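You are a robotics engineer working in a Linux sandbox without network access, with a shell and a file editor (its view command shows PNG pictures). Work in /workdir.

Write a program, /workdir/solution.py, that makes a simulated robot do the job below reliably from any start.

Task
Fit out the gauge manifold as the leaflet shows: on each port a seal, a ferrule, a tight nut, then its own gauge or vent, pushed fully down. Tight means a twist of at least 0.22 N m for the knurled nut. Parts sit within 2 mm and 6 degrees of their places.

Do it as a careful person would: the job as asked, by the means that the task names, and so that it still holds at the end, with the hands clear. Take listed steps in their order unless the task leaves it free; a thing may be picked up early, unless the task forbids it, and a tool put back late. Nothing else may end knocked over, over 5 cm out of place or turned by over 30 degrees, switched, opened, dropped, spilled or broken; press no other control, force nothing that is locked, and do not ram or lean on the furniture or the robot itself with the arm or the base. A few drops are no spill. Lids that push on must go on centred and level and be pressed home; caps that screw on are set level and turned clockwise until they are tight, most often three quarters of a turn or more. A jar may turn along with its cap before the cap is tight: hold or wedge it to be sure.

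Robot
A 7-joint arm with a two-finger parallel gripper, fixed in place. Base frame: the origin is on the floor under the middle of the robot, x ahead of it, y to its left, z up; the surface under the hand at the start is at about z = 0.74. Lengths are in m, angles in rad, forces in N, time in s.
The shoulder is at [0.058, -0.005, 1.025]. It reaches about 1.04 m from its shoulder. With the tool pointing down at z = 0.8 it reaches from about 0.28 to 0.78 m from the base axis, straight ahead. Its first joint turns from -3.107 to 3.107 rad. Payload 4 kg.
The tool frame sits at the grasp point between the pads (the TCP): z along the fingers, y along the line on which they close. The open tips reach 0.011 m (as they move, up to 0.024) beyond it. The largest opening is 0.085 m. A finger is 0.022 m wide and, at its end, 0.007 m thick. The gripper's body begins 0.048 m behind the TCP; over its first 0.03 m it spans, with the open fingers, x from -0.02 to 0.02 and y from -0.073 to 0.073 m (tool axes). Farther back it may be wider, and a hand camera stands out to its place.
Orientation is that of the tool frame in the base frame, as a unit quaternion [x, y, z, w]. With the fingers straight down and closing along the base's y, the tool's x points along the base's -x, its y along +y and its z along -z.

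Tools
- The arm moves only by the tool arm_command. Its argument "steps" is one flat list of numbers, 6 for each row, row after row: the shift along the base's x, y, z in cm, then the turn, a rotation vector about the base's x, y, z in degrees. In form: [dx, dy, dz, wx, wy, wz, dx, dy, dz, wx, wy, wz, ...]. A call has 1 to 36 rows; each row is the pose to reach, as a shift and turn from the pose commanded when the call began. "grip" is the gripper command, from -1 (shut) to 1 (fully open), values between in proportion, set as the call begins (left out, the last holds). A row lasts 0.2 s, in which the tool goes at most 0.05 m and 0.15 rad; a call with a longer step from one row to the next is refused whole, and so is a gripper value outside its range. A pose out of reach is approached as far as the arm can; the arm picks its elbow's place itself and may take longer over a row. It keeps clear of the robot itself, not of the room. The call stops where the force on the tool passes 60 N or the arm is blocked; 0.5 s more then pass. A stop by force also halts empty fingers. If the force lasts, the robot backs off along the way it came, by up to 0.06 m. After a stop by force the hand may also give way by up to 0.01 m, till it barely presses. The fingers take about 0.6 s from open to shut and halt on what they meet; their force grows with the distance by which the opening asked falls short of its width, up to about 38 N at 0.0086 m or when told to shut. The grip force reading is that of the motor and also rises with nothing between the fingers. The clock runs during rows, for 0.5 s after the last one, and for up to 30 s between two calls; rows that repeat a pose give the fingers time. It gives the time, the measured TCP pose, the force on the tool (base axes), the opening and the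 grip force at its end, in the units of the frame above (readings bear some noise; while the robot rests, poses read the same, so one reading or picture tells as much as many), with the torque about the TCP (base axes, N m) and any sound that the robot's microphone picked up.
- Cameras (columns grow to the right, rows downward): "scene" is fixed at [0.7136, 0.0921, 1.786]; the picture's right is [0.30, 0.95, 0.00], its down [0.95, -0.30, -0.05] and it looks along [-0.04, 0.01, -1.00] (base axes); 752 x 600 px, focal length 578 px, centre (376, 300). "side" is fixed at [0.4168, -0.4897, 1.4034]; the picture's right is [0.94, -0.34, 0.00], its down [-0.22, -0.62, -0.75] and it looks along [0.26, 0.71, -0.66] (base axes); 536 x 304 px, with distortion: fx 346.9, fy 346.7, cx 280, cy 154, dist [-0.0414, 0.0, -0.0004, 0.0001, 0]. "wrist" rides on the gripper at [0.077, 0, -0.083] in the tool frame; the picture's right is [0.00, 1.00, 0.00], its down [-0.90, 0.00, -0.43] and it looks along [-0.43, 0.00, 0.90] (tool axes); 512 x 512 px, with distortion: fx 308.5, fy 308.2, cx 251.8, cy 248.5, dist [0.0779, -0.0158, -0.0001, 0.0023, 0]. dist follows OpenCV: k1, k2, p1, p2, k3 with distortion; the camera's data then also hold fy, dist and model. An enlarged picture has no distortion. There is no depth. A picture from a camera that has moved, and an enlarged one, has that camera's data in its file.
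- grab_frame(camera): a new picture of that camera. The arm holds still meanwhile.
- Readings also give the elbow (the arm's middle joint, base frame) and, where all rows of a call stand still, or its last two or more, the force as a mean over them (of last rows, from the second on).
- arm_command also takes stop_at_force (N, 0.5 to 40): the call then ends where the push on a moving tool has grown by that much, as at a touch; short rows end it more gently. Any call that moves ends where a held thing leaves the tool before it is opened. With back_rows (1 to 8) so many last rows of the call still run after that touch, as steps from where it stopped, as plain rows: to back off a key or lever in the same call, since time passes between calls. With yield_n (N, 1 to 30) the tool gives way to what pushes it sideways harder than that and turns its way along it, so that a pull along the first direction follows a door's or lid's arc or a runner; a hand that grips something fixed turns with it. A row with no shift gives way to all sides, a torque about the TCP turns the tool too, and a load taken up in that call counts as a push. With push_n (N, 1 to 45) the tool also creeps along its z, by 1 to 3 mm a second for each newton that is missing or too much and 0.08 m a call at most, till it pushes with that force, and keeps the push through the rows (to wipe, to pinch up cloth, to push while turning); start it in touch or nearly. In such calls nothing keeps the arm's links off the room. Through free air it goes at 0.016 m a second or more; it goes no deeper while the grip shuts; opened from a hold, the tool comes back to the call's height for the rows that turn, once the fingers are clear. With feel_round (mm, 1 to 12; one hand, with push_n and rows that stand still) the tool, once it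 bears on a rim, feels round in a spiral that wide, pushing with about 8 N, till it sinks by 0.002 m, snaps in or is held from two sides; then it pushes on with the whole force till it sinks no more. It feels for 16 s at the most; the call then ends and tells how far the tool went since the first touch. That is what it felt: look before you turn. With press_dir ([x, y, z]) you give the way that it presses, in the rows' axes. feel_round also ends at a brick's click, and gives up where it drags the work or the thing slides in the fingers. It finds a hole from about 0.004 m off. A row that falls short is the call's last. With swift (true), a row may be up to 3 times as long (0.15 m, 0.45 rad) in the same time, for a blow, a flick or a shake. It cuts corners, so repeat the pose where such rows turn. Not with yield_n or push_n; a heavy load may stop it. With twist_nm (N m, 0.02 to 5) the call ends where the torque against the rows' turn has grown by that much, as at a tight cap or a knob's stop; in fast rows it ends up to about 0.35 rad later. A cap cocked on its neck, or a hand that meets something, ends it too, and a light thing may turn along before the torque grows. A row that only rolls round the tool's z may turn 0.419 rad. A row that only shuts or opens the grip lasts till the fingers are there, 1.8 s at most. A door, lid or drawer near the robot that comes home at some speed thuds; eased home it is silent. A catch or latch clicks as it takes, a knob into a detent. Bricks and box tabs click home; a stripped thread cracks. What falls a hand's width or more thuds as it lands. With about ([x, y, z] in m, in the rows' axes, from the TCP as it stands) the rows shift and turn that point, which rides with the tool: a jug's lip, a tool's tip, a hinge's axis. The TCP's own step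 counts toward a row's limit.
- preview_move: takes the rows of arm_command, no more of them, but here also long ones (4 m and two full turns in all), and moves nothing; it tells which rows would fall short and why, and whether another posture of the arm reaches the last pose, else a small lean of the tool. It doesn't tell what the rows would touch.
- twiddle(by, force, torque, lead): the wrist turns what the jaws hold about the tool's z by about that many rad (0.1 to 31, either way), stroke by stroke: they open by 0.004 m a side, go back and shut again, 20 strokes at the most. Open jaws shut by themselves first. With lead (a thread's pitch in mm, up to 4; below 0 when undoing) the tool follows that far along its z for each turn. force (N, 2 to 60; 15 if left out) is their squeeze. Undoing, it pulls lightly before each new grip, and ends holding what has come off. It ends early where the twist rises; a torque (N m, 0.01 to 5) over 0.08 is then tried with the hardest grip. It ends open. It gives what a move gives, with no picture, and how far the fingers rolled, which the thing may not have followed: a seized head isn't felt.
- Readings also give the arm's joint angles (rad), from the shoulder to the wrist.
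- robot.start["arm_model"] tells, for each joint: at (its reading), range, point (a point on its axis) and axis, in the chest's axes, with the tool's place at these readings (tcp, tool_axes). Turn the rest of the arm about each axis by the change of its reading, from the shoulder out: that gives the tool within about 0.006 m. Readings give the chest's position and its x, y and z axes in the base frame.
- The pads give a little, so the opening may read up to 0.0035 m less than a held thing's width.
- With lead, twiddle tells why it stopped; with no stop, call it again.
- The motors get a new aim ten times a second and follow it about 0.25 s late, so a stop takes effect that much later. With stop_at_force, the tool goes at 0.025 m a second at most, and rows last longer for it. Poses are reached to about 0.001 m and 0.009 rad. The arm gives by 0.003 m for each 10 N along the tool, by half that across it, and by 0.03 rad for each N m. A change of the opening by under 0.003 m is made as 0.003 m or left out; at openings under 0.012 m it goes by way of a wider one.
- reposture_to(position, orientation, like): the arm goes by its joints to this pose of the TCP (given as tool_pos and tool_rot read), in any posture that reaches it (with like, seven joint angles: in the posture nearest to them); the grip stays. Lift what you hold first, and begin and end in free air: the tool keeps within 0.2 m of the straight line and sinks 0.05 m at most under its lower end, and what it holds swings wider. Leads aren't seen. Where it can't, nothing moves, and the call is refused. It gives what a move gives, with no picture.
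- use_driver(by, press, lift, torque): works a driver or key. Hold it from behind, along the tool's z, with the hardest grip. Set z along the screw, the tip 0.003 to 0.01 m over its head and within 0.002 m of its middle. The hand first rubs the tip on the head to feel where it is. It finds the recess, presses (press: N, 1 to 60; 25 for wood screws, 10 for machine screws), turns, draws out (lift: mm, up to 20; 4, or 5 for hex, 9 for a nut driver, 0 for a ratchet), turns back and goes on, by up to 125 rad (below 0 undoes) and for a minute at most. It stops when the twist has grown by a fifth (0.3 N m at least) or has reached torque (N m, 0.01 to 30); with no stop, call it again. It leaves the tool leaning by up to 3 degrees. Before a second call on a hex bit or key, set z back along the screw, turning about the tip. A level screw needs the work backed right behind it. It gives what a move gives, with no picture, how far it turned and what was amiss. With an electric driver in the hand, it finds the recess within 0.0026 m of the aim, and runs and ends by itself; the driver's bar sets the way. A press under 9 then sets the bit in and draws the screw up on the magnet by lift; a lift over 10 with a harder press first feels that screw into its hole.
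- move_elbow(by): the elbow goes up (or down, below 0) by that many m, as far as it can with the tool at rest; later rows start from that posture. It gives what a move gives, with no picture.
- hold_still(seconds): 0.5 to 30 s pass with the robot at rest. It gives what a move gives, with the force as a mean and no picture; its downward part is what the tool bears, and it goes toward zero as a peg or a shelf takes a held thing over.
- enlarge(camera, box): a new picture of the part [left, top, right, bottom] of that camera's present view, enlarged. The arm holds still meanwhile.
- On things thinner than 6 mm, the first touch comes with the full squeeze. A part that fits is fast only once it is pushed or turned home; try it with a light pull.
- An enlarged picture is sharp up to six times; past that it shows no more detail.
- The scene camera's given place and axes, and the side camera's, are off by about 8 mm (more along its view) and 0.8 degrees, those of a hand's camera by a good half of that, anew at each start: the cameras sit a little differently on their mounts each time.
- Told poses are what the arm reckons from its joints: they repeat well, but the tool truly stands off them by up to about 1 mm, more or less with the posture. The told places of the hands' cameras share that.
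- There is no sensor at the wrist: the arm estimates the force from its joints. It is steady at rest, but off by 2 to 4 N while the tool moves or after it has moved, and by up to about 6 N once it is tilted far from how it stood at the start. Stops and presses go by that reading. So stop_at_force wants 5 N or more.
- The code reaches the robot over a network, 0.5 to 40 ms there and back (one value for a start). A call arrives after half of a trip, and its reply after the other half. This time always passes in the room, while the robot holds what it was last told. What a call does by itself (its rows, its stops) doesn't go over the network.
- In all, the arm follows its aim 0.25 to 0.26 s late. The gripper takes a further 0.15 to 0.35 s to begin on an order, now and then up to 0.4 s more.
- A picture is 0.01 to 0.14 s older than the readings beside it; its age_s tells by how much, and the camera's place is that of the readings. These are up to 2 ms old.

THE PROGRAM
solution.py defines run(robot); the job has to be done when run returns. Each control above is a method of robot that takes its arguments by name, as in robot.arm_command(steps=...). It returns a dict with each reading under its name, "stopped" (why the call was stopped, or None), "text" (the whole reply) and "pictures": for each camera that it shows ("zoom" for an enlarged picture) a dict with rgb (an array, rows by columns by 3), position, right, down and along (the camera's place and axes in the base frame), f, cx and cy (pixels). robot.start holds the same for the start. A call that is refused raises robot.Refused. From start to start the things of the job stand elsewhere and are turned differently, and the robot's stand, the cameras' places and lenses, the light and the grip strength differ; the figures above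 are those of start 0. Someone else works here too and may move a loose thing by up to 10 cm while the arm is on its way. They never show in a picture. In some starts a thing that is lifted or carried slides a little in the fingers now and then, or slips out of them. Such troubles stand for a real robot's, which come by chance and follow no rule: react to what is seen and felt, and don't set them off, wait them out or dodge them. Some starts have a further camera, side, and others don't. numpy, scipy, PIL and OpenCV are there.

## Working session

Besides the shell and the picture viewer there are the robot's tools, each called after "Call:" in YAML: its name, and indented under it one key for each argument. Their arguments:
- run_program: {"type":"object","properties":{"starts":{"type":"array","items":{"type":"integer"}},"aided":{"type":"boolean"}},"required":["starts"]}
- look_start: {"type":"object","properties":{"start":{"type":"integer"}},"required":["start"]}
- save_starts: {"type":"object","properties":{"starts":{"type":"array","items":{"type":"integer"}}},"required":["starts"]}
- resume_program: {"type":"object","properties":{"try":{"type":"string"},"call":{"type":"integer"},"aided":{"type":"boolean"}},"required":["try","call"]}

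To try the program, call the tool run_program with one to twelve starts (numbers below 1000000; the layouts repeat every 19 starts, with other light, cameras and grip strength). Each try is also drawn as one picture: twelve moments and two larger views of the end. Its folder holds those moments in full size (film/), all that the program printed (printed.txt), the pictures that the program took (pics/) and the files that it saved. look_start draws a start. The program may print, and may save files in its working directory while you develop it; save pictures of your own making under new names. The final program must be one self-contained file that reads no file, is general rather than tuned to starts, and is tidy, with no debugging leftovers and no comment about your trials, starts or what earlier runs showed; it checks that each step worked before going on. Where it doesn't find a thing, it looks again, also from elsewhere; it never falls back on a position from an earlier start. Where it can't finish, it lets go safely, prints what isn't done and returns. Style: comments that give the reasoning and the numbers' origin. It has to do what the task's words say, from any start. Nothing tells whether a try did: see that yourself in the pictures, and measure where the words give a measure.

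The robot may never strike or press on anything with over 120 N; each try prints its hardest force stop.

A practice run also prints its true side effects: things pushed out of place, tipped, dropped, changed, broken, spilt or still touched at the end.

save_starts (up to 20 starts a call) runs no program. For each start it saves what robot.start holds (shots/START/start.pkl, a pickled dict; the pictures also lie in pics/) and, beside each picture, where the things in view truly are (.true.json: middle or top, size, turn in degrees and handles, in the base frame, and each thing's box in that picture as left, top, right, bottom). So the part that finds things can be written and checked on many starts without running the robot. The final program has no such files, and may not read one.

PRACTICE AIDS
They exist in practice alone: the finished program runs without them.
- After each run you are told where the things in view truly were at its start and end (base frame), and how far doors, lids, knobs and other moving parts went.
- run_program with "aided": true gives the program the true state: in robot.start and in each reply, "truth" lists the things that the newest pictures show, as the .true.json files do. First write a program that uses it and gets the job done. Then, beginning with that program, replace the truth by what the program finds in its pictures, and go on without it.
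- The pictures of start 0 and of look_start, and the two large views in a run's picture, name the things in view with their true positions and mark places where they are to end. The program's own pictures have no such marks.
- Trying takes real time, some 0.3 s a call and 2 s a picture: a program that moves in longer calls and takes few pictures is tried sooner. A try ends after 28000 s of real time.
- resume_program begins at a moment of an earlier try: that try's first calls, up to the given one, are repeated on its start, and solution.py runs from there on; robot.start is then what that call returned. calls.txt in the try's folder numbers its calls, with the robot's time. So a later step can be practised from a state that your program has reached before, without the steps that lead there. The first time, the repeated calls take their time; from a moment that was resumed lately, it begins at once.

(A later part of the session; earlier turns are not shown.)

```bash
cd /workdir && cat dev/src/f_job.py
```

```text
# --------------------------------------------------------------------------------------- job

TABLE = 0.74                   # as the task gives it; the calibration refines it
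TOUCH = 7                      # N; the force reading is off by up to 4 N in motion
# The height of each part's foot over its port's foot when it is home; the nut's is before it is turned.
SEAT = {SEAL: 13 * MM, FERRULE: 17 * MM, NUT: 17 * MM, **dict.fromkeys(GAUGES, 0.0)}
SEAL_DROP = 8 * MM             # the seal is let go with the tips just over the rim, and falls in
NUT_HOME = 12 * MM
TIGHTEN = "tightening"
STEPS = [(SEAL, FERRULE, NUT, TIGHTEN, gauge) for gauge in GAUGES]
PITCH = 1.4 * MM
PATIENCE = 7200                # s; no step is begun after that. The job takes a sixth of it.
# Views for the calibration: the first of two ports, distance, yaw and tilt in degrees.
CALIBRATION_VIEWS = ((2, 0.33, 0, 25), (2, 0.2, 0, 25), (2, 0.2, 90, 20), (1, 0.2, -90, 20), (1, 0.21, -30, 0),
                     (0, 0.2, 45, 40))
# Where a search looks, in the manifold's frame, and its yaw in degrees: each bit of mat shows twice.
SEARCH_VIEWS = ((0, -0.06, 0), (-0.25, 0.03, 0), (0.3, 0.03, 0), (0, 0.15, 0), (0.2, 0.28, 0), (-0.2, 0.28, 0),
                (-0.15, -0.1, 60), (0.15, -0.1, -60), (0.42, -0.1, 0), (0.38, 0.25, 0), (0, 0.3, 0),
                (-0.36, 0.2, 0), (-0.38, -0.1, 0))


class Fitter:
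    """Does the job, step by step. `held` is the part in the fingers, `hold` the tool's pose in its frame."""

    def __init__(self, robot):
        self.robot = robot
        self.arm = Arm(robot)
        self.bench = None
        self.held = self.hold = None
        self.done = set()     # (step, port), once it is checked
        self.missing = 0      # how many parts the last search left unaccounted for
        self.in_vain = []     # the place of each fallen ring that was not there, or could not be taken
        self.retreat = None   # while the hand is down at something: the two poses that lead back up

    # ---- getting about

    def spheres(self):
        return loaded(self.arm.width, self.held, self.hold)

    def go_home(self, azimuth):
        """Puts the elbow up, over the table's near edge, with the camera looking straight down."""
        place = np.append(SHOULDER[:2] + 0.45 * turn(UP * azimuth)[:2, 0], 1.1)
        self.arm.reposture(Pose(place, attitude(azimuth, 25 * DEG)))

    def unwind(self, joints):
        """Goes home if the arm has wound up one of these joints; the elbow's usual swing is 1.1 rad."""
        arm = self.arm
        if np.abs(arm.joints - posture(arm.pose))[joints].max() > 1.3:
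            log('unwind', arm.joints.round(2), posture(arm.pose).round(2)) #DEV
            arm.move(raised(arm.pose, self.spheres(), self.bench.table + 0.25))
            self.go_home(bearing(self.bench.manifold.p))

    def travel(self, goal, **options):
        """Goes to the goal over the top of everything, as low as leaves 15 mm of room."""
        arm, spheres = self.arm, self.spheres()
        for height in CRUISE + np.array([0, 0.03, 0.06, 0.1, 0.15, 0.2]):
            a, b = (raised(pose, spheres, self.bench.table + height - 2 * MM) for pose in (arm.pose, goal))
            across = [between(a, b, share) for share in np.linspace(0, 1, 30)]
            if (self.bench.clearance(np.array([pose(spheres[0]) for pose in across]), spheres[1]).min() > 15 * MM
                    and min(lowest(pose, spheres) for pose in across) > self.bench.table + CRUISE - 8 * MM):
                break
        else:
            raise Trouble("no free way")
        rows = rows_between(a, b, between)
        if np.linalg.norm(a.p - arm.pose.p) > MM:
            rows = rows_between(arm.pose, a, straight) + rows
        if np.linalg.norm(b.p - goal.p) > MM:
            rows += rows_between(b, goal, straight)
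        self.expect_free(arm.follow(rows, **options))
        log('travel', height, 'err', (arm.pose.p - goal.p) * 1000, 'q', arm.joints.round(2), posture(goal).round(2)) #DEV

    @staticmethod
    def expect_free(stopped):
        if stopped:
            raise Trouble(stopped)

    def descend(self, goal, slow=8 * MM, pace=MM, force=TOUCH):
        """Goes straight to the goal, the last stretch at `pace` a row; tells whether it touched."""
        arm = self.arm
        length = max(np.linalg.norm(goal.p - arm.pose.p), MM)
        left = np.append(np.arange(length - 3 * MM, slow, -3 * MM), np.arange(min(slow, length - pace), 0, -pace))
        stopped = arm.follow([straight(goal, arm.pose, rest / length) for rest in left] + [goal], stop_at_force=force)
        log('descend', (arm.pose.p - goal.p) * 1000, np.array(arm.reply['ft_force']), stopped or '') #DEV
        return stopped

    def bear_on(self, top, yaw):
        """Presses with the shut fingers where a top should be; gives how much higher they bear."""
        goal = Pose(top + UP * tip_length(0), attitude(yaw))
        above = goal.shifted(UP * 0.04)
        self.travel(above, grip=-1)
        self.retreat = [above, raised(above, self.spheres(), self.bench.table + CRUISE)]
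        self.descend(goal.shifted(-UP * 6 * MM), slow=0.024, pace=1.5 * MM, force=15)
        return self.arm.pose.p[2] - goal.p[2]

    # ---- finding things

    def view_from(self, target, distance, yaw, tilt):
        """Aims the camera at the target, with less tilt where the wrist would be too straight."""
        self.unwind(joints=[0])   # a view close to the base can swing the first joint half a turn round
        poses = [raised(camera_pose(target, distance, bearing(target) + yaw * DEG, (tilt - less) * DEG),
                        self.spheres(), self.bench.table + CRUISE) for less in range(0, 31, 5)]
        self.travel(next((pose for pose in poses if strain(pose) < 0.7), poses[0]))

    def look_about(self, point):
        """Aims a little short of the point, since the fingers hide the near part of the picture."""
        short = point - 0.04 * unit((point - SHOULDER) * [1, 1, 0])
        self.view_from(np.append(short[:2], self.bench.table), 0.34, 0, 22)
        self.bench.update(self.arm.look())

    def find_bench(self):
        """The scene camera tells where to look first; the hand camera has the last word."""
        hint = find_manifold(View(self.robot.start["pictures"]["scene"]), TABLE)
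        for azimuth in ([bearing(hint.p)] if hint else []) + list(np.array([0, -40, 40, -80, 80, -20, 20]) * DEG):
            self.go_home(azimuth)
            manifold = find_manifold(self.arm.look(), TABLE)
            if manifold:
                self.bench = Bench(manifold)
                return
        raise Trouble("the manifold is not to be seen")

    def calibrate(self):
        """Finds the camera's true place on the hand, and the manifold's, from the ports seen from
        several sides. Only bearings count: a ring's size is a poor measure of its distance."""
        shots = []
        for first, distance, yaw, tilt in CALIBRATION_VIEWS:
            rims = np.array(self.bench.ports) + UP * PORT.height
            self.view_from(rims[first:first + 2].mean(0), distance, yaw, tilt)
            shots += [(port, self.arm.look(rims[port], 0.034)) for port in (first, first + 1)]

        def sighting(port, view, x, step, count, depths):
            view.camera = view.told * Pose(x[:3], turn(x[3:6]))
            foot = Pose.level(x[6:9], x[9])(PORT_FEET[port])
            u, v, ray = sight_lines(view, foot + UP * PORT.height)
            ways = [slide(u, step, count), slide(v, step, count), slide(ray, 6 * MM, depths)]
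            pose, _ = fit_shape(view, PORT, Pose.level(foot), ways if depths else ways[:2])
            return port, view.told, view.camera.local(pose(UP * PORT.height)), np.array([u, v])

        def misses(x, table):   # in units of what is to be expected: 0.2 mm, and the task's 5 mm and 0.5 degrees
            rims = Pose.level(x[6:9], x[9])(PORT_FEET + UP * PORT.height)
            mount = Pose(x[:3], turn(x[3:6]))
            off = [across @ ((told * mount)(seen) - rims[port]) for port, told, seen, across in sightings]
            return np.concatenate([np.ravel(off) / (0.2 * MM), x[:3] / (5 * MM), x[3:6] / 0.008,
                                   [(x[8] - table) / (0.02 * MM)]])

        # The unknowns x are the camera's shift and turn, and the manifold's place and yaw.
        # The camera's height on the hand and the table's height pass for each other. The task gives
        # the latter roughly; a touch then gives it as the arm reckons it, which may be 1 mm off.
        x = np.concatenate([self.arm.mount, self.bench.manifold.p, [self.bench.manifold.yaw]])
        for rough, search in ((True, (0.6 * MM, 28, 2)), (False, (0.3 * MM, 4, 0))):
            table = TABLE if rough else self.feel_table(Pose.level(x[6:9], x[9]))
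            sightings = [sighting(port, view, x, *search) for port, view in shots]
            x = least_squares(misses, x, x_scale=MM, loss="soft_l1", args=[table]).x
        log('cal', (x * 1000).round(2), 'miss', (misses(x, table)[:-7] * 0.2).round(1)) #DEV
        self.arm.mount, self.bench = x[:6], Bench(Pose.level(x[6:9], x[9]))
        return np.median(np.abs(misses(x, table)[:-7])) < 2

    def feel_table(self, manifold):
        """The table's height, by a touch on the bar between the middle ports, closing along it."""
        top = manifold(UP * BAR_TOP)
        height = self.bear_on(top, bearing(top) + wrap(2 * (manifold.yaw + np.pi / 2 - bearing(top))) / 2)
        self.withdraw()
        self.arm.grip(FULL_OPENING)   # shut fingers hide the middle of the picture
        log('touch', height * 1000) #DEV
        return manifold.p[2] + height if abs(height) < 3 * MM else TABLE

    def survey(self):
        """Looks over the whole mat, for the furniture and the loose parts."""
        bench, views = self.bench, []
        for y in (0, 0.1, -0.1):   # much is white and square, but only the seals' board has ridges
            self.view_from(bench.manifold([-0.25, y, 0]), 0.46, 0, 36)
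            views.append(self.arm.look())
            board, _ = find_square(views[-1:], BOARD_LOOK, bench.manifold * Pose.level([-0.28, 0, 0]))
            board, score = fit_ridges(self.arm.look(board.p, 0.08), board)
            if score > CLEAR:
                bench.board = board
                break
        for x, distance, tilt in ((0, 0.5, 32), (0.3, 0.46, 36)):
            self.view_from(bench.manifold([x, 0, 0]), distance, 0, tilt)
            views.append(self.arm.look())
        rack, score = find_square(views[-2:], RACK_LOOK, bench.manifold * Pose.level([0.3, 0, 0]))
        bench.rack = rack if score > 0.4 else None
        log('rack', score, rack.p) #DEV
        leaflet, score = find_leaflet(views, bench.manifold * Pose.level([0, -0.22, 0], np.pi))
        bench.leaflet = leaflet if score > 0.4 else None
        log('leaflet', score, leaflet.p, leaflet.yaw / DEG) #DEV
        for view in views:
            bench.update(view)
        spots = bench.manifold(lattice(np.arange(-0.3, 0.4, 0.02), np.arange(0.08, 0.25, 0.02), [0]))
        bench.spots = np.array([spot for spot in spots if 0.42 < gap(spot, SHOULDER) < 0.68
                                and any(view.share(MAT, spot + circle(0.06)).mean() > 0.8 for view in views)])

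    def search(self):
        """Looks from one side after another till all parts are accounted for: one that is not seen
        is also an obstacle that is not seen."""
        bench = self.bench
        for x, y, yaw in SEARCH_VIEWS:
            if bench.missing():
                self.view_from(bench.manifold([x, y, 0]), 0.36, yaw, 22)
                view = self.arm.look()
                bench.update(view)
                for guess in bench.glimpses(view)[:2]:
                    if not bench.loose(guess.shape):
                        log('glimpse', guess.shape.name, guess.middle) #DEV
                        self.confirm(guess)
            for thing in (thing for shape in GAUGES for thing in bench.loose(shape) if thing.score < SURE):
                self.confirm(thing)
        for shape in RINGS:
            if shape in bench.missing():
                bench.things += self.find_stray(shape)
        self.missing = len(bench.missing())
        log('search', [s.name for s in bench.missing()], [(t.shape.name, t.middle) for t in bench.things if t.askew]) #DEV

    def confirm(self, thing):
        """Finds a gauge anew from straight above: at a slant, a standing one can pass for one that
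        lies with its stem in the same place. Where its colours don't stand out, its edges decide."""
        shape, bench = thing.shape, self.bench
        bench.things = [other for other in bench.things if other is not thing]
        self.look_about(thing.middle)
        if not bench.loose(shape):
            view = self.arm.look(thing.middle, 0.1)
            feet = [thing.pose.p] if thing.upright else [thing.pose.p, thing.middle]
            fits = [fit_shape(view, shape, resting(shape, foot, bench.table), sideways(MM, 30)) for foot in feet]
            if not thing.upright:
                fits.append(fit_shape(view, shape, thing.pose, on_table(MM, 6, 2 * DEG, 4)))
            pose, score = max(fits, key=lambda fit: fit[1])
            log('confirm', shape.name, thing.middle, thing.upright, [(p.p, round(float(s), 2)) for p, s in fits]) #DEV
            dbg(view, shape, pose, 1.0, thing.pose) #DEV
            if score > CLEAR and bench.clearance(part_corners(shape, pose)) > -8 * MM:   # a nut is round too
                bench.things.append(Thing(shape, pose))
        for found in bench.loose(shape):
            found.score = max(found.score, SURE)

    def find_stray(self, shape):
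        """A ring that lies askew is known only by its colour and size. Gives the first such patch
        that shows from two sides, or else any, in a list."""
        bench, earlier = self.bench, []
        for x, y, yaw in SEARCH_VIEWS:
            self.view_from(bench.manifold([x, y, 0]), 0.36, yaw, 22)
            strays = [stray for tile in self.arm.tiles() for stray in bench.strays(tile, shape)
                      if self.tries_at(stray.middle) < 2]
            for stray in strays:
                if any(gap(stray.middle, other.middle) < 0.015 for other in earlier):
                    return [stray]
            earlier += strays
        return earlier[:1]

    # ---- taking a part

    def seat(self, shape, port):
        return Pose.level(self.bench.ports[port] + UP * (SEAT[shape] + SEAL_DROP * (shape is SEAL)))

    def hover_over(self, shape, seat, ignore, near):
        """Goes over the part that is best taken (or the one `near` a point), and looks whether
        all is still as it was. Gives the plan for it."""
        arm, bench = self.arm, self.bench
        for looks in range(6):
            things = [thing for thing in bench.loose(shape) if not thing.askew]
            if not things:
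                break
            if near is not None:
                things = [min(things, key=lambda thing: gap(thing.middle, near))]
< truncated lines 264-538 >
...across; tells whether the fingers have a proper hold."""
        arm, shape = self.arm, thing.shape
        self.travel(plan.pick.hover, grip=arm.grip_value(open_width(shape)))
        self.come_down(plan.pick)
        # The tips feel for what it lies on; but open, they would pass a port's rim and shut on the port.
        on_port = gap(thing.middle, np.array(self.bench.ports)).min() < PORT.radius
        self.descend(plan.pick.goal.shifted(-UP * (0 if on_port else 3.5 * MM)), slow=8 * MM)
        if MM < arm.grip(0) < shape.height + 2 * MM or -1.7 * MM < arm.width - shut_width(shape) < 5 * MM:
            self.held, self.hold = shape, plan.thing.pose.inverse() * plan.pick.goal
        else:
            log('pinch FAILED', arm.width) #DEV
            arm.grip(open_width(shape))
        log('pinch', arm.width, arm.reply['gripper_force'], np.array(arm.reply['ft_force'])) #DEV
        self.withdraw()
        return self.held is not None

    def lay_flat(self, seat, flip):
        """Sets the pinched ring on free mat. One that is held by its faces then stands on its side,
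        and is pushed over; an upended nut is stood on its side for that."""
        arm, shape = self.arm, self.held
        by_faces = arm.width < shape.height + 2 * MM
        approach = self.approach(seat, [])
        self.travel(approach.hover)
        self.come_down(approach)
        self.descend(approach.goal, slow=0.02)
        arm.move(arm.pose.shifted(UP * MM))   # pressed on the table, a ring on its side shoots off when let go
        middle, faces = seat(UP * shape.height / 2), arm.pose.R[:, 1]
        self.let_go()
        if flip or by_faces:
            self.topple(shape, middle, faces if by_faces else seat.axis)
        self.find_again(shape, middle)

    def drag(self, approach, shift):
        """Lowers the hooked tips till they bear, and draws them along; eased off, or a seal would shoot out."""
        log('drag', approach.goal.p, shift, approach.cost, approach.room) #DEV
        self.travel(approach.hover, grip=-1)
        self.come_down(approach)
        self.descend(approach.goal.shifted(-UP * 2 * MM), slow=0.012)
        above = approach.above.shifted(shift)
        self.retreat = [above, raised(above, self.spheres(), self.bench.table + CRUISE)]
        start = self.arm.pose.shifted(UP * 0.5 * MM)
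        self.arm.follow([start, *rows_between(start, start.shifted(shift), straight, 5 * MM)], stop_at_force=20)
        log('dragged', (self.arm.pose.p - approach.goal.p - shift) * 1000, self.arm.reply['ft_force'], self.arm.reply['stopped']) #DEV
        self.withdraw()

    def find_again(self, shape, point):
        """Looks where a ring has just been left; if it does not show there lying flat, it is still askew."""
        self.look_about(point)
        if all(gap(other.middle, point) > 0.06 for other in self.bench.loose(shape)):
            self.bench.things.append(Thing(shape, Pose.level([*point[:2], self.bench.table]), askew=True))

    def topple(self, shape, middle, way):
        """Pushes a ring that stands on its side over that way, at three quarters of its height."""
        behind = np.append(middle[:2] - 0.03 * way[:2], self.bench.table + 1.5 * shape.radius + tip_length(0))
        start = Pose(behind, attitude(bearing(middle)))
        self.travel(start.shifted(UP * 0.03), grip=-1)
        if not self.descend(start):
            self.arm.move(start.shifted(way * 0.04), 0.006)

    # ---- checking a port

    def inspect(self, shape, port):
        """Looks down on the port; tells whether the part is home there. A ring that lies askew
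        counts as loose again."""
        bench = self.bench
        home = Pose.level(bench.ports[port] + UP * SEAT[shape])
        self.view_from(home(UP * shape.height), 0.19, 0, 20)
        view = self.arm.look(home(UP * shape.height), 0.04)
        pose = find_on_port(view, shape, home)
        dbg(view, shape, pose or home, 1.0, home) #DEV
        log('inspect', shape.name, pose and (pose.p - home.p) * 1000) #DEV
        if pose and shape in GAUGES:
            return self.push_down(np.append(pose.p[:2], home.p[2] + shape.height))
        wrong_way_up = pose and shape is NUT and upended(view, pose)
        if pose and np.linalg.norm(pose.p - home.p) < 1.5 * MM and not wrong_way_up:
            return True
        bench.fitted[port].remove(shape)
        if pose:
            on_rim = Pose.level(np.append(pose.p[:2], bench.ports[port][2] + PORT.height + MM))
            bench.things.append(Thing(shape, on_rim, askew=shape is SEAL or wrong_way_up))
        return False

    def push_down(self, top):
        """Pushes on a gauge; tells whether the fingers bear where its top should be."""
        height = self.bear_on(top, bearing(top))
        log('push', height * 1000) #DEV
        if height > 2 * MM:
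            self.arm.feel_round(2 * MM, 30)
            height = self.arm.pose.p[2] - tip_length(0) - top[2]
            log('push felt', height * 1000, self.arm.reply['stopped']) #DEV
        self.withdraw()
        return abs(height) < 2 * MM

    # ---- the nuts

    def screw(self, stroke, angle):
        """Rolls the fingers round the nut by at least so many degrees, stroke by stroke."""
        arm = self.arm
        every = 4 if stroke[0].axis[2] < -0.999 else 1   # a row that only rolls may turn 24 degrees
        forth = [pose.shifted(-UP * PITCH * i * STROKE_STEP / 360) for i, pose in enumerate(stroke)]
        for _ in range(0, angle, (len(stroke) - 1) * STROKE_STEP):
            arm.grip(0)
            self.expect_free(arm.follow(forth[::every] + forth[-1:]))
            log('stroke', (len(stroke) - 1) * STROKE_STEP, 'M', arm.reply["moment"][2], 'w', arm.width, arm.reply['gripper_force'], np.array(arm.reply['ft_force'])) #DEV
            arm.grip(open_width(NUT))
            self.expect_free(arm.follow(stroke[::-every] + stroke[:1]))

    def nut_height(self, home):
        """How far the nut stands over its place; the camera sees it at a slant between the fingers."""
        view = self.arm.look(home(UP * NUT.height), 0.034)
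        pose, score = fit_shape(view, NUT, home, [slide(UP, 0.5 * MM, 16), slide(self.arm.pose.R[:, 1], 0.4 * MM, 3)])
        log('nut height', (pose.p - home.p) * 1000, score, [(t['centre'][2], t['yaw']) for t in REC.last.get('truth') or [] if 'nut' in t['name'] and gap(np.array(t['centre']), home.p) < 0.01]) #DEV
        dbg(view, NUT, pose, 1.0, home) #DEV
        if score < CLEAR:
            raise Trouble("the nut is not on its port")
        return pose.p[2] - home.p[2]

    def tighten(self, port):
        """The nut runs down by 4.5 mm in four turns. The twist that the arm reads is too noisy to
        stop by, but under the hardest grip the pads slip only at 0.3 to 0.6 N m. So the nut is
        tight when it is down and 400 degrees more, worth 1.5 mm, have hardly sunk it."""
        arm, bench = self.arm, self.bench
        home = Pose.level(bench.ports[port] + UP * NUT_HOME)
        stroke = nut_stroke(bench, home.p, [port])
        if stroke is None:
            self.make_room(lambda ignore: nut_stroke(bench, home.p, [port, *ignore]), [home.p])
            return False
        above = stroke[0].shifted(UP * straight_rise(NUT))
        hover = raised(above, self.spheres(), bench.table + CRUISE + 0.01)
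        self.travel(hover, grip=arm.grip_value(open_width(NUT)))
        self.come_down(Approach(0, hover, above, stroke[0]))
        self.expect_free(self.descend(stroke[0], slow=0, force=12))
        heights = [self.nut_height(home)]
        for angle in (1600, 400, 400, 400, 400):
            self.screw(stroke, angle)
            heights.append(self.nut_height(home))
            stalled = heights[-2] - heights[-1] < 0.6 * MM
            if stalled:
                break
        self.withdraw()
        log('tight', stalled and (heights[-1] < 3 * MM or heights[0] - heights[-1] > 3 * MM)) #DEV
        # The arm's own error can put all heights out by 2 mm.
        return stalled and (heights[-1] < 3 * MM or heights[0] - heights[-1] > 3 * MM)

    # ---- the whole

    def recover(self, set_down):
        """After trouble: gets clear, and looks what has become of things round about."""
        arm = self.arm
        if self.held and not self.holding():
            arm.grip(max(arm.width + 6 * MM, open_width(self.held)))
            self.held = None
        if self.retreat:
            with suppress(Trouble):
                self.withdraw()
        self.unwind(joints=range(7))
        if self.held and set_down:
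            self.free_hand()
        if not self.held:
            self.look_about(arm.pose.p)

    def fetch(self, shape, port):
        """Takes the part for a port, or else does one thing that leads up to that."""
        bench, seat = self.bench, self.seat(shape, port)
        if len(bench.missing()) > self.missing or not bench.loose(shape):
            self.search()
        for thing in bench.things:
            if thing.askew:
                return self.right(thing)
        if not bench.loose(shape):
            raise Lost(f"no loose {shape.name} is to be seen")
        things = bench.loose(shape)
        on_rim = any(gap(thing.middle, seat.p) < 0.02 for thing in things)   # then it has to be that one
        with suppress(NoRoom):
            return self.take(shape, seat, [port], near=seat.p if on_rim else None)
        for thing in things:   # it, or what seems to be in its way, may have been misjudged or moved
            self.look_about(thing.middle)
        things = bench.loose(shape)

        def plan(candidates, ignore):
            return best_plan(bench, candidates, seat, [port, *ignore], self.arm.pose)

        if (not things or plan(things, [])
                or self.make_room(lambda ignore: plan(things, ignore), [seat.p, *(thing.middle for thing in things)])
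                or any(self.move_aside(thing, lambda moved: plan([moved], [thing])) for thing in things)):
            return
        if shape in RINGS:
            return self.doubt(things[0])
        if things[0].upright or not self.move_aside(things[0]):
            self.doubt(things[0])
            raise NoRoom(f"there is no room to take the {shape.name}")

    def fit_part(self, shape, port):
        """One try at fitting a part; tells whether it is home."""
        bench = self.bench
        if self.held not in (None, shape):
            self.free_hand()
        if self.held is None:
            # A part that has slipped out and is nowhere to be seen may have fallen onto the port.
            if shape not in bench.fitted[port] and shape in bench.missing():
                bench.fitted[port].append(shape)
            if shape in bench.fitted[port] and self.inspect(shape, port):
                return True
            if shape not in bench.fitted[port]:
                self.fetch(shape, port)
        if self.held:
            self.put(port)
            return self.inspect(shape, port)

    def do(self, step, port):
        """Tries a step till it has worked, if those before it on this port have."""
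        earlier = STEPS[port][:STEPS[port].index(step)]
        due = (step, port) not in self.done and all((other, port) in self.done for other in earlier)
        if not due or self.arm.time > PATIENCE:
            return
        log('=====', getattr(step, 'name', step), port); checkpoint(self) #DEV
        dead_ends = 0
        for tries in range(4 if step is TIGHTEN else 12):
            try:
                if self.tighten(port) if step is TIGHTEN else self.fit_part(step, port):
                    return self.done.add((step, port))
            except (Trouble, self.robot.Refused) as trouble:
                log('TROUBLE', trouble) #DEV
                # A part that twice fails to go in is set down, to be taken afresh.
                with suppress(Trouble, self.robot.Refused):
                    self.recover(set_down=tries % 2 or isinstance(trouble, NoRoom))
                dead_ends += isinstance(trouble, (Lost, NoRoom))
                if dead_ends == 3:
                    return

    def clear_ports(self):
        """A gauge that stands hard by a port would hinder the nut, and be boxed in by the other gauges."""
        for thing in [thing for shape in GAUGES for thing in self.bench.loose(shape) if thing.upright]:
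            if gap(thing.middle, np.array(self.bench.ports)).min() < thing.shape.radius + 35 * MM:
                try:
                    self.move_aside(thing)
                except (Trouble, self.robot.Refused):
                    self.recover(set_down=True)

    def next_gauge(self, ports):
        """First goes a gauge that the others would box in once they are fitted. Else the easiest
        does, which clears the way for the others."""
        def cost(bench, port):
            things = bench.loose(GAUGES[port])
            plan = things and best_plan(bench, things, self.seat(GAUGES[port], port), [port], self.arm.pose)
            return plan.cost if plan else np.inf

        def boxed_in(port):
            full = copy(self.bench)
            full.fitted, full.things = [[NUT, gauge] for gauge in GAUGES], full.loose(GAUGES[port])
            return cost(full, port) == np.inf

        return min(ports, key=lambda port: cost(self.bench, port) - 100 * boxed_in(port))

    def fit_out(self):
        ports = list(range(len(GAUGES)))
        for shape, port in itertools.product((SEAL, FERRULE), ports):
            self.do(shape, port)
        self.clear_ports()
        for port, step in itertools.product(ports, (NUT, TIGHTEN)):
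            self.do(step, port)
        while ports:
            port = self.next_gauge(ports)
            ports.remove(port)
            self.do(GAUGES[port], port)

    def work(self):
        if self.bench is None: #DEV1
            self.find_bench()
            if not any(self.calibrate() for _ in range(3)):
                raise Trouble("the ports are not seen clearly")
            self.survey()
            self.search()
        for _ in range(2):   # a step that has failed may work once others have cleared the way
            self.fit_out()

    def leave(self):
        """Empties the hand and takes it well clear."""
        if self.held:
            self.recover(set_down=True)
        if self.bench:
            self.travel(raised(self.arm.pose, self.spheres(), self.bench.table + 0.25))


def run(robot):
    fitter = Fitter(robot)
    if 'STATE' in globals(): restore(fitter) #DEV
    for stage in (fitter.work, fitter.leave):
        try:
            stage()
        except Exception as trouble:   # whatever it is, the hand still has to let go
            print("Stopped:", repr(trouble))
            _tb.print_exc() #DEV
    for port, steps in enumerate(STEPS):
        left = [getattr(step, "name", step) for step in steps if (step, port) not in fitter.done]
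        if left:
            print(f"Not done on port {port + 1} from the end cap:", ", ".join(left))
```

```bash
cd /workdir && sed -n 255,545p dev/src/f_job.py
```

```text
        """Goes over the part that is best taken (or the one `near` a point), and looks whether
        all is still as it was. Gives the plan for it."""
        arm, bench = self.arm, self.bench
        for looks in range(6):
            things = [thing for thing in bench.loose(shape) if not thing.askew]
            if not things:
                break
            if near is not None:
                things = [min(things, key=lambda thing: gap(thing.middle, near))]
            plan = best_plan(bench, things, seat, ignore, arm.pose)
            if plan is None:
                raise NoRoom(f"there is no room to take the {shape.name}")
            log('plan', shape.name, plan.thing.middle, 'tilt', plan.tilt / DEG, 'higher', plan.higher * 1000, 'room', plan.pick.room * 1000, plan.put.room * 1000, 'cost', plan.cost) #DEV
            if looks and gap(plan.pick.hover.p, arm.pose.p) < 0.03:
                return plan
            self.travel(plan.pick.hover, grip=arm.grip_value(open_width(shape) + 0.02))
            bench.update(arm.look())
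            if shape in GAUGES and not looks and plan.thing in bench.things:   # it was not seen anew
                log('unseen', shape.name) #DEV
                self.confirm(plan.thing)
        raise Trouble(f"the {shape.name} does not stay where it is seen")

    def measure(self, thing):
        """Measures a loose part closely."""
        shape = thing.shape
        view = self.arm.look(thing.middle, shape.radius + shape.height / 2 + 0.008)
        ways = sideways(0.5 * MM, 10) if thing.upright else on_table(0.8 * MM, 5, 2 * DEG, 3)
        pose, score = fit_shape(view, shape, thing.pose, ways)
        log('measure', shape.name, pose.p, (pose.p - thing.pose.p) * 1000, score, fit_gauge(view, shape, pose, MM, 1)[1] if shape in GAUGES else '') #DEV
        dbg(view, shape, pose, 1.0, thing.pose) #DEV
        if score < CLEAR or (shape is NUT and upended(view, pose)):
            self.doubt(thing)
            raise Trouble(f"the {shape.name} does not lie as it seemed to")
        thing.pose = pose

    def doubt(self, thing):
        """A gauge is struck off, to be found anew. A ring counts as askew, unless its place turns out bare."""
        thing.askew = True
        if thing.shape in GAUGES:
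            self.bench.things.remove(thing)

    def take(self, shape, seat, ignore=(), near=None):
        """Picks a part up in such a way that it can be set down at `seat`."""
        arm = self.arm
        plan = self.hover_over(shape, seat, ignore, near)
        thing, pick = plan.thing, plan.pick
        hold = thing.pose.inverse() * pick.goal
        # A ring behind the manifold is measured from straight above, before the hand goes down.
        hidden = shape in RINGS and not self.bench.in_sight(thing, pick.above(CAMERA))
        if hidden:
            log('hidden') #DEV
            self.view_from(thing.middle, 0.19, 0, 20)
            self.measure(thing)
            self.travel(pick.hover)
        rows = rows_between(arm.pose, pick.hover, between) + rows_between(pick.hover, pick.above, straight, 0.025)
        self.expect_free(arm.follow(rows, grip=arm.grip_value(open_width(shape))))
        self.retreat = [pick.above, pick.hover]
        if not hidden:
            self.measure(thing)
        goal = thing.pose * hold
        above = self.retreat[0] = pick.above.shifted(goal.p - pick.goal.p)
        if self.descend(goal, slow=4 * MM) and np.linalg.norm(arm.pose.p - goal.p) > 2 * MM:
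            self.doubt(thing)
            raise Trouble(f"the fingers met something on the way to the {shape.name}")
        arm.grip(shut_width(shape) - 9 * MM)   # 9 mm short gives the full force
        log('grip', arm.width, arm.reply['gripper_force'], np.array(arm.reply['ft_force'])) #DEV
        self.held, self.hold = shape, thing.pose.inverse() * arm.pose
        if not self.holding():
            self.doubt(thing)
            raise Trouble(f"the fingers missed the {shape.name}")
        self.bench.things.remove(thing)
        if gap(above.p, goal.p) > MM:
            arm.move(above, 2.5 * MM)
            log('drawn in', (arm.pose.p - above.p) * 1000, arm.reply['stopped']) #DEV
        self.withdraw()

    def holding(self):
        """The pads give by up to 3.5 mm."""
        return self.held is not None and -4.5 * MM < self.arm.width - shut_width(self.held) < 2.5 * MM

    def withdraw(self):
        """Goes back the way it came down."""
        (above, hover), self.retreat = self.retreat, None
        self.expect_free(self.arm.follow(rows_between(self.arm.pose, above, straight, 0.015)
                                         + rows_between(above, hover, straight, 0.03)))

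    def check_hold(self):
        """Measures how the part sits in the fingers: it may have slid, or turned about their line."""
        arm, shape = self.arm, self.held
        if not self.holding():
            raise Trouble(f"the {shape.name} has slipped out")
        part = arm.pose * self.hold.inverse()
        view = arm.look(part(UP * shape.height / 2), shape.radius + shape.height / 2 + 0.01)
        across = arm.pose.R[:, 1]
        ahead = unit(np.cross(across, part.axis))
        centred = part.p - across * (across @ (part.p - arm.pose.p))
        part = Pose(centred, np.array([ahead, across, np.cross(ahead, across)]).T)
        _, up, ray = sight_lines(view, part(UP * shape.height))
        if shape is SEAL:   # it can't have slid far down without falling out
            stretch, ways = np.array([1, 0.47, 1]), [slide(ahead, 0.4 * MM, 12), slide(across, 0.4 * MM, 3)]
        else:
            stretch, ways = 1.0, [slide(up, 0.4 * MM, 18), slide(across, 0.4 * MM, 3), slide(ray, 2 * MM, 3)]
        pose, score = fit_shape(view, shape, part, ways, stretch)
        # Seen along its axis, a part looks much the same when it is pitched; that takes clear proof.
        pitched, better = fit_shape(view, shape, part, ways + [swing(across, 2.5 * DEG, 5)], stretch)
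        log('hold', shape.name, 'w', arm.width, (part.local(pose.p) * 1000).round(2), score, '|', (part.local(pitched.p) * 1000).round(2), 'pitch', np.degrees(np.arcsin(pitched.axis @ ahead)), better, 'tilt', np.arcsin(arm.pose.R[2, 0]) / DEG, true_hold(shape, part)) #DEV
        if better > 1.15 * score:
            pose = pitched
        dbg(view, shape, pose, stretch, part) #DEV
        self.hold = pose.inverse() * arm.pose

    # ---- setting a part down

    def look_over(self, hover):
        """Stands back from a port, so that the camera looks down on it past the fingers."""
        back = hover.shifted(0.04 * unit(np.cross(hover.R[:, 1], UP)))
        self.travel(raised(back, self.spheres(), self.bench.table + CRUISE))

    def port_offset(self, port):
        """Where the port seems to be from here, less where it is: the arm's error in this posture."""
        arm, fitted = self.arm, self.bench.fitted[port]
        shape = NUT if NUT in fitted else PORT
        known = Pose.level(self.bench.ports[port] + UP * NUT_HOME * (shape is NUT))
        view = arm.look(known(UP * shape.height), 0.03)
        view.cover(part_corners(self.held, arm.pose * self.hold.inverse()))
        if FERRULE in fitted and shape is PORT:
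            view.cover(part_corners(FERRULE, self.seat(FERRULE, port)))
        pose, score = fit_shape(view, shape, known, sideways(0.4 * MM, 5))
        log('port', port, shape.name, (pose.p - known.p) * 1000, score) #DEV
        dbg(view, shape, pose, 1.0, known) #DEV
        return pose.p - known.p if score > CLEAR else np.zeros(3)

    def approach(self, seat, ignore):
        approach = best_approach(self.bench, Thing(self.held, seat), self.hold, ignore, self.arm.pose)
        if approach is None:
            raise NoRoom(f"there is no room to set the {self.held.name} down")
        return approach

    def come_down(self, approach):
        arm = self.arm
        self.expect_free(arm.follow(rows_between(arm.pose, approach.hover, between)
                                    + rows_between(approach.hover, approach.above, straight, 0.02)))
        self.retreat = [approach.above, approach.hover]

    def let_go(self):
        """The squeeze is eased off first, so that a seal slides down between the pads, level.
        The gripper makes a step of under 3 mm only by way of a wider opening."""
        self.arm.grip(self.arm.width + 3.5 * MM)
        self.arm.grip(open_width(self.held))
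        self.held = None
        self.withdraw()

    def press_in(self, goal):
        """Lowers the held part to its place. A ring that lands on the rim stays 3 mm high, and then
        feels for the hole. A gauge need only be 10 mm into its nut: let go, it lines itself up."""
        arm, gauge = self.arm, self.held in GAUGES
        # Going on past its place by 3 mm, the arm's give presses it with 10 N.
        self.descend(goal.shifted(-UP * 3 * MM), slow=0.04 if gauge else 0.012, pace=1.5 * MM if gauge else MM)
        log('short', (arm.pose.p[2] - goal.p[2]) * 1000) #DEV
        allowed = (20 if gauge else 2.2) * MM
        if self.holding() and arm.pose.p[2] - goal.p[2] > allowed:
            arm.feel_round(3 * MM, 10)
            log('feel', (arm.pose.p - goal.p) * 1000, arm.reply['stopped']) #DEV
        if not self.holding() or arm.pose.p[2] - goal.p[2] > allowed or gap(arm.pose.p, goal.p) > 5 * MM:
            raise Trouble(f"the {self.held.name} does not go in")

    def put(self, port):
        """Sets the held part on the port."""
        shape = self.held
        seat = self.seat(shape, port)
        self.look_over(self.approach(seat, [port]).hover)
        self.check_hold()
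        seat = seat.shifted(self.port_offset(port))
        seat = seat.shifted(globals().get('OFFSET', np.zeros(3)) @ self.arm.pose.R.T) #DEV
        approach = self.approach(seat, [port])
        self.come_down(approach)
        if shape is SEAL:
            self.descend(approach.goal)
        else:
            self.press_in(approach.goal)
        self.bench.fitted[port].append(shape)
        self.let_go()

    def set_aside(self, seat):
        """Sets the held part down on the mat."""
        self.travel(self.approach(seat, []).hover)
        self.check_hold()
        approach = self.approach(seat, [])
        self.come_down(approach)
        self.descend(approach.goal.shifted(-UP * MM))
        self.bench.things.append(Thing(self.held, seat))
        self.let_go()

    def free_hand(self):
        """Sets down what the hand holds, wherever there is room; a little high if the tips stand out."""
        for high, lying in itertools.product((0, 4 * MM), (False, True)[:1 + (self.held in GAUGES)]):
            for seat in (seat.shifted(UP * high) for seat in self.bench.free_seats(self.held, lying)):
                if best_approach(self.bench, Thing(self.held, seat), self.hold, [], self.arm.pose):
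                    return self.set_aside(seat)
        raise Trouble(f"there is no room to set the {self.held.name} down")

    def move_aside(self, thing, useful=lambda moved: True):
        """Moves a part to free mat, standing if it can be; tells whether there was a useful place."""
        for lying in (False, True)[:1 + (not thing.upright)]:
            for seat in self.bench.free_seats(thing.shape, lying):
                if (gap(seat.p, thing.pose.p) > 0.03 and best_plan(self.bench, [thing], seat, [], self.arm.pose)
                        and useful(Thing(thing.shape, seat))):
                    log('set aside', thing.shape.name, thing.middle, seat.p, lying) #DEV
                    self.take(thing.shape, seat, near=thing.middle)
                    self.set_aside(seat)
                    return True

    def make_room(self, works, around):
        """Moves aside the one loose thing near these points without which `works(ignore)` holds."""
        def distance(thing):
            return min(gap(thing.middle, point) for point in around)

        near = sorted((thing for thing in self.bench.things if MM < distance(thing) < 0.2), key=distance)
        return any(works([thing]) and self.move_aside(thing) for thing in near)

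    # ---- rings that have fallen

    def tries_at(self, point):
        return sum(gap(point, other) < 0.02 for other in self.in_vain)

    def examine(self, thing):
        """Looks straight down on a ring that is askew; gives it as it lies, and whether it is upended."""
        arm, bench, shape = self.arm, self.bench, thing.shape
        bench.things.remove(thing)
        self.view_from(thing.middle, 0.19, 0, 20)
        strays = [stray for stray in bench.strays(arm.look(thing.middle, 0.06), shape)
                  if gap(stray.middle, thing.middle) < 0.04]
        thing = min(strays, key=lambda stray: gap(stray.middle, thing.middle), default=thing)
        if shape is NUT and not thing.steep:   # on the board or on a port it has no patch of its own, but edges
            view = arm.look(thing.middle, 0.04)
            if upended(view, thing.pose):
                return thing, True
            strays = strays or fit_shape(view, NUT, thing.pose, sideways(0.6 * MM, 10))[1] > CLEAR
        if not strays:
            self.in_vain.append(thing.middle)
            raise Trouble(f"there is no {shape.name} where one seemed to be")
        return thing, False

    def plan_righting(self, thing, flip, ignore=()):
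        """A low and steep grasp, if need be 7 mm off the ring's middle, away from what it leans on.
        Gives the plan and the place where the ring is to go, or nothing."""
        offsets = circle(7 * MM, n=12)
        away = offsets[self.bench.clearance((thing.pose(UP * 0.01) + offsets)[:, None], ignore=ignore).argmax()]
        seats = self.bench.free_seats(thing.shape, lying=flip)[:8 if flip else 2]
        options = []
        for rise, offset, seat in itertools.product(np.arange(0, 16, 2) * MM, (0 * away, away), seats):
            cost = 0.5 * rise / MM + offset.any()
            if all(cost + 0.3 < total for total, *_ in options):
                shifted = replace(thing, pose=thing.pose.shifted(UP * rise + offset))
                plan = best_plan(self.bench, [shifted], seat, ignore, self.arm.pose)
                options += [(cost + plan.pick.cost, plan, seat)] if plan else []
                log('righting', thing.shape.name, thing.pose.p, 'steep', thing.steep, 'flip', flip, 'rise', rise * 1000, offset, 'tilt', plan.tilt / DEG, plan.higher, 'seat', seat.p, options[-1][0]) if plan else 0 #DEV
        return min(options, key=lambda option: option[0], default=())[1:]

    def right(self, thing):
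        """Does one thing towards laying a fallen ring flat on free mat. A grasp that has failed is
        followed by a drag, and the other way about; after eight failures the ring is given up."""
        bench, shape = self.bench, thing.shape
        thing, flip = self.examine(thing)
        tries = self.tries_at(thing.middle)
        if tries >= 8:
            raise NoRoom(f"the fallen {shape.name} can't be got at")
        choice = self.plan_righting(thing, flip)
        on_table = thing.pose.p[2] < bench.table + 3 * MM
        drag = on_table and (tries % 2 or not choice) and best_drag(bench, thing)
        self.in_vain.append(thing.middle)
        if choice and not drag and self.pinch(thing, choice[0]):
            self.in_vain.pop()
            return self.lay_flat(choice[1], flip)
        if drag:
            self.drag(*drag)
            return self.find_again(shape, thing.middle + drag[1])
        bench.things.append(thing)
        if not choice and not self.make_room(lambda ignore: self.plan_righting(thing, flip, [thing, *ignore]),
                                             [thing.middle]):
            raise NoRoom(f"there is no room to take the fallen {shape.name}")

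    def pinch(self, thing, plan):
        """Takes a ring as it lies, by its faces or across; tells whether the fingers have a proper hold."""
        arm, shape = self.arm, thing.shape
        self.travel(plan.pick.hover, grip=arm.grip_value(open_width(shape)))
        self.come_down(plan.pick)
        # The tips feel for what it lies on; but open, they would pass a port's rim and shut on the port.
        on_port = gap(thing.middle, np.array(self.bench.ports)).min() < PORT.radius
        self.descend(plan.pick.goal.shifted(-UP * (0 if on_port else 3.5 * MM)), slow=8 * MM)
        if MM < arm.grip(0) < shape.height + 2 * MM or -1.7 * MM < arm.width - shut_width(shape) < 5 * MM:
```

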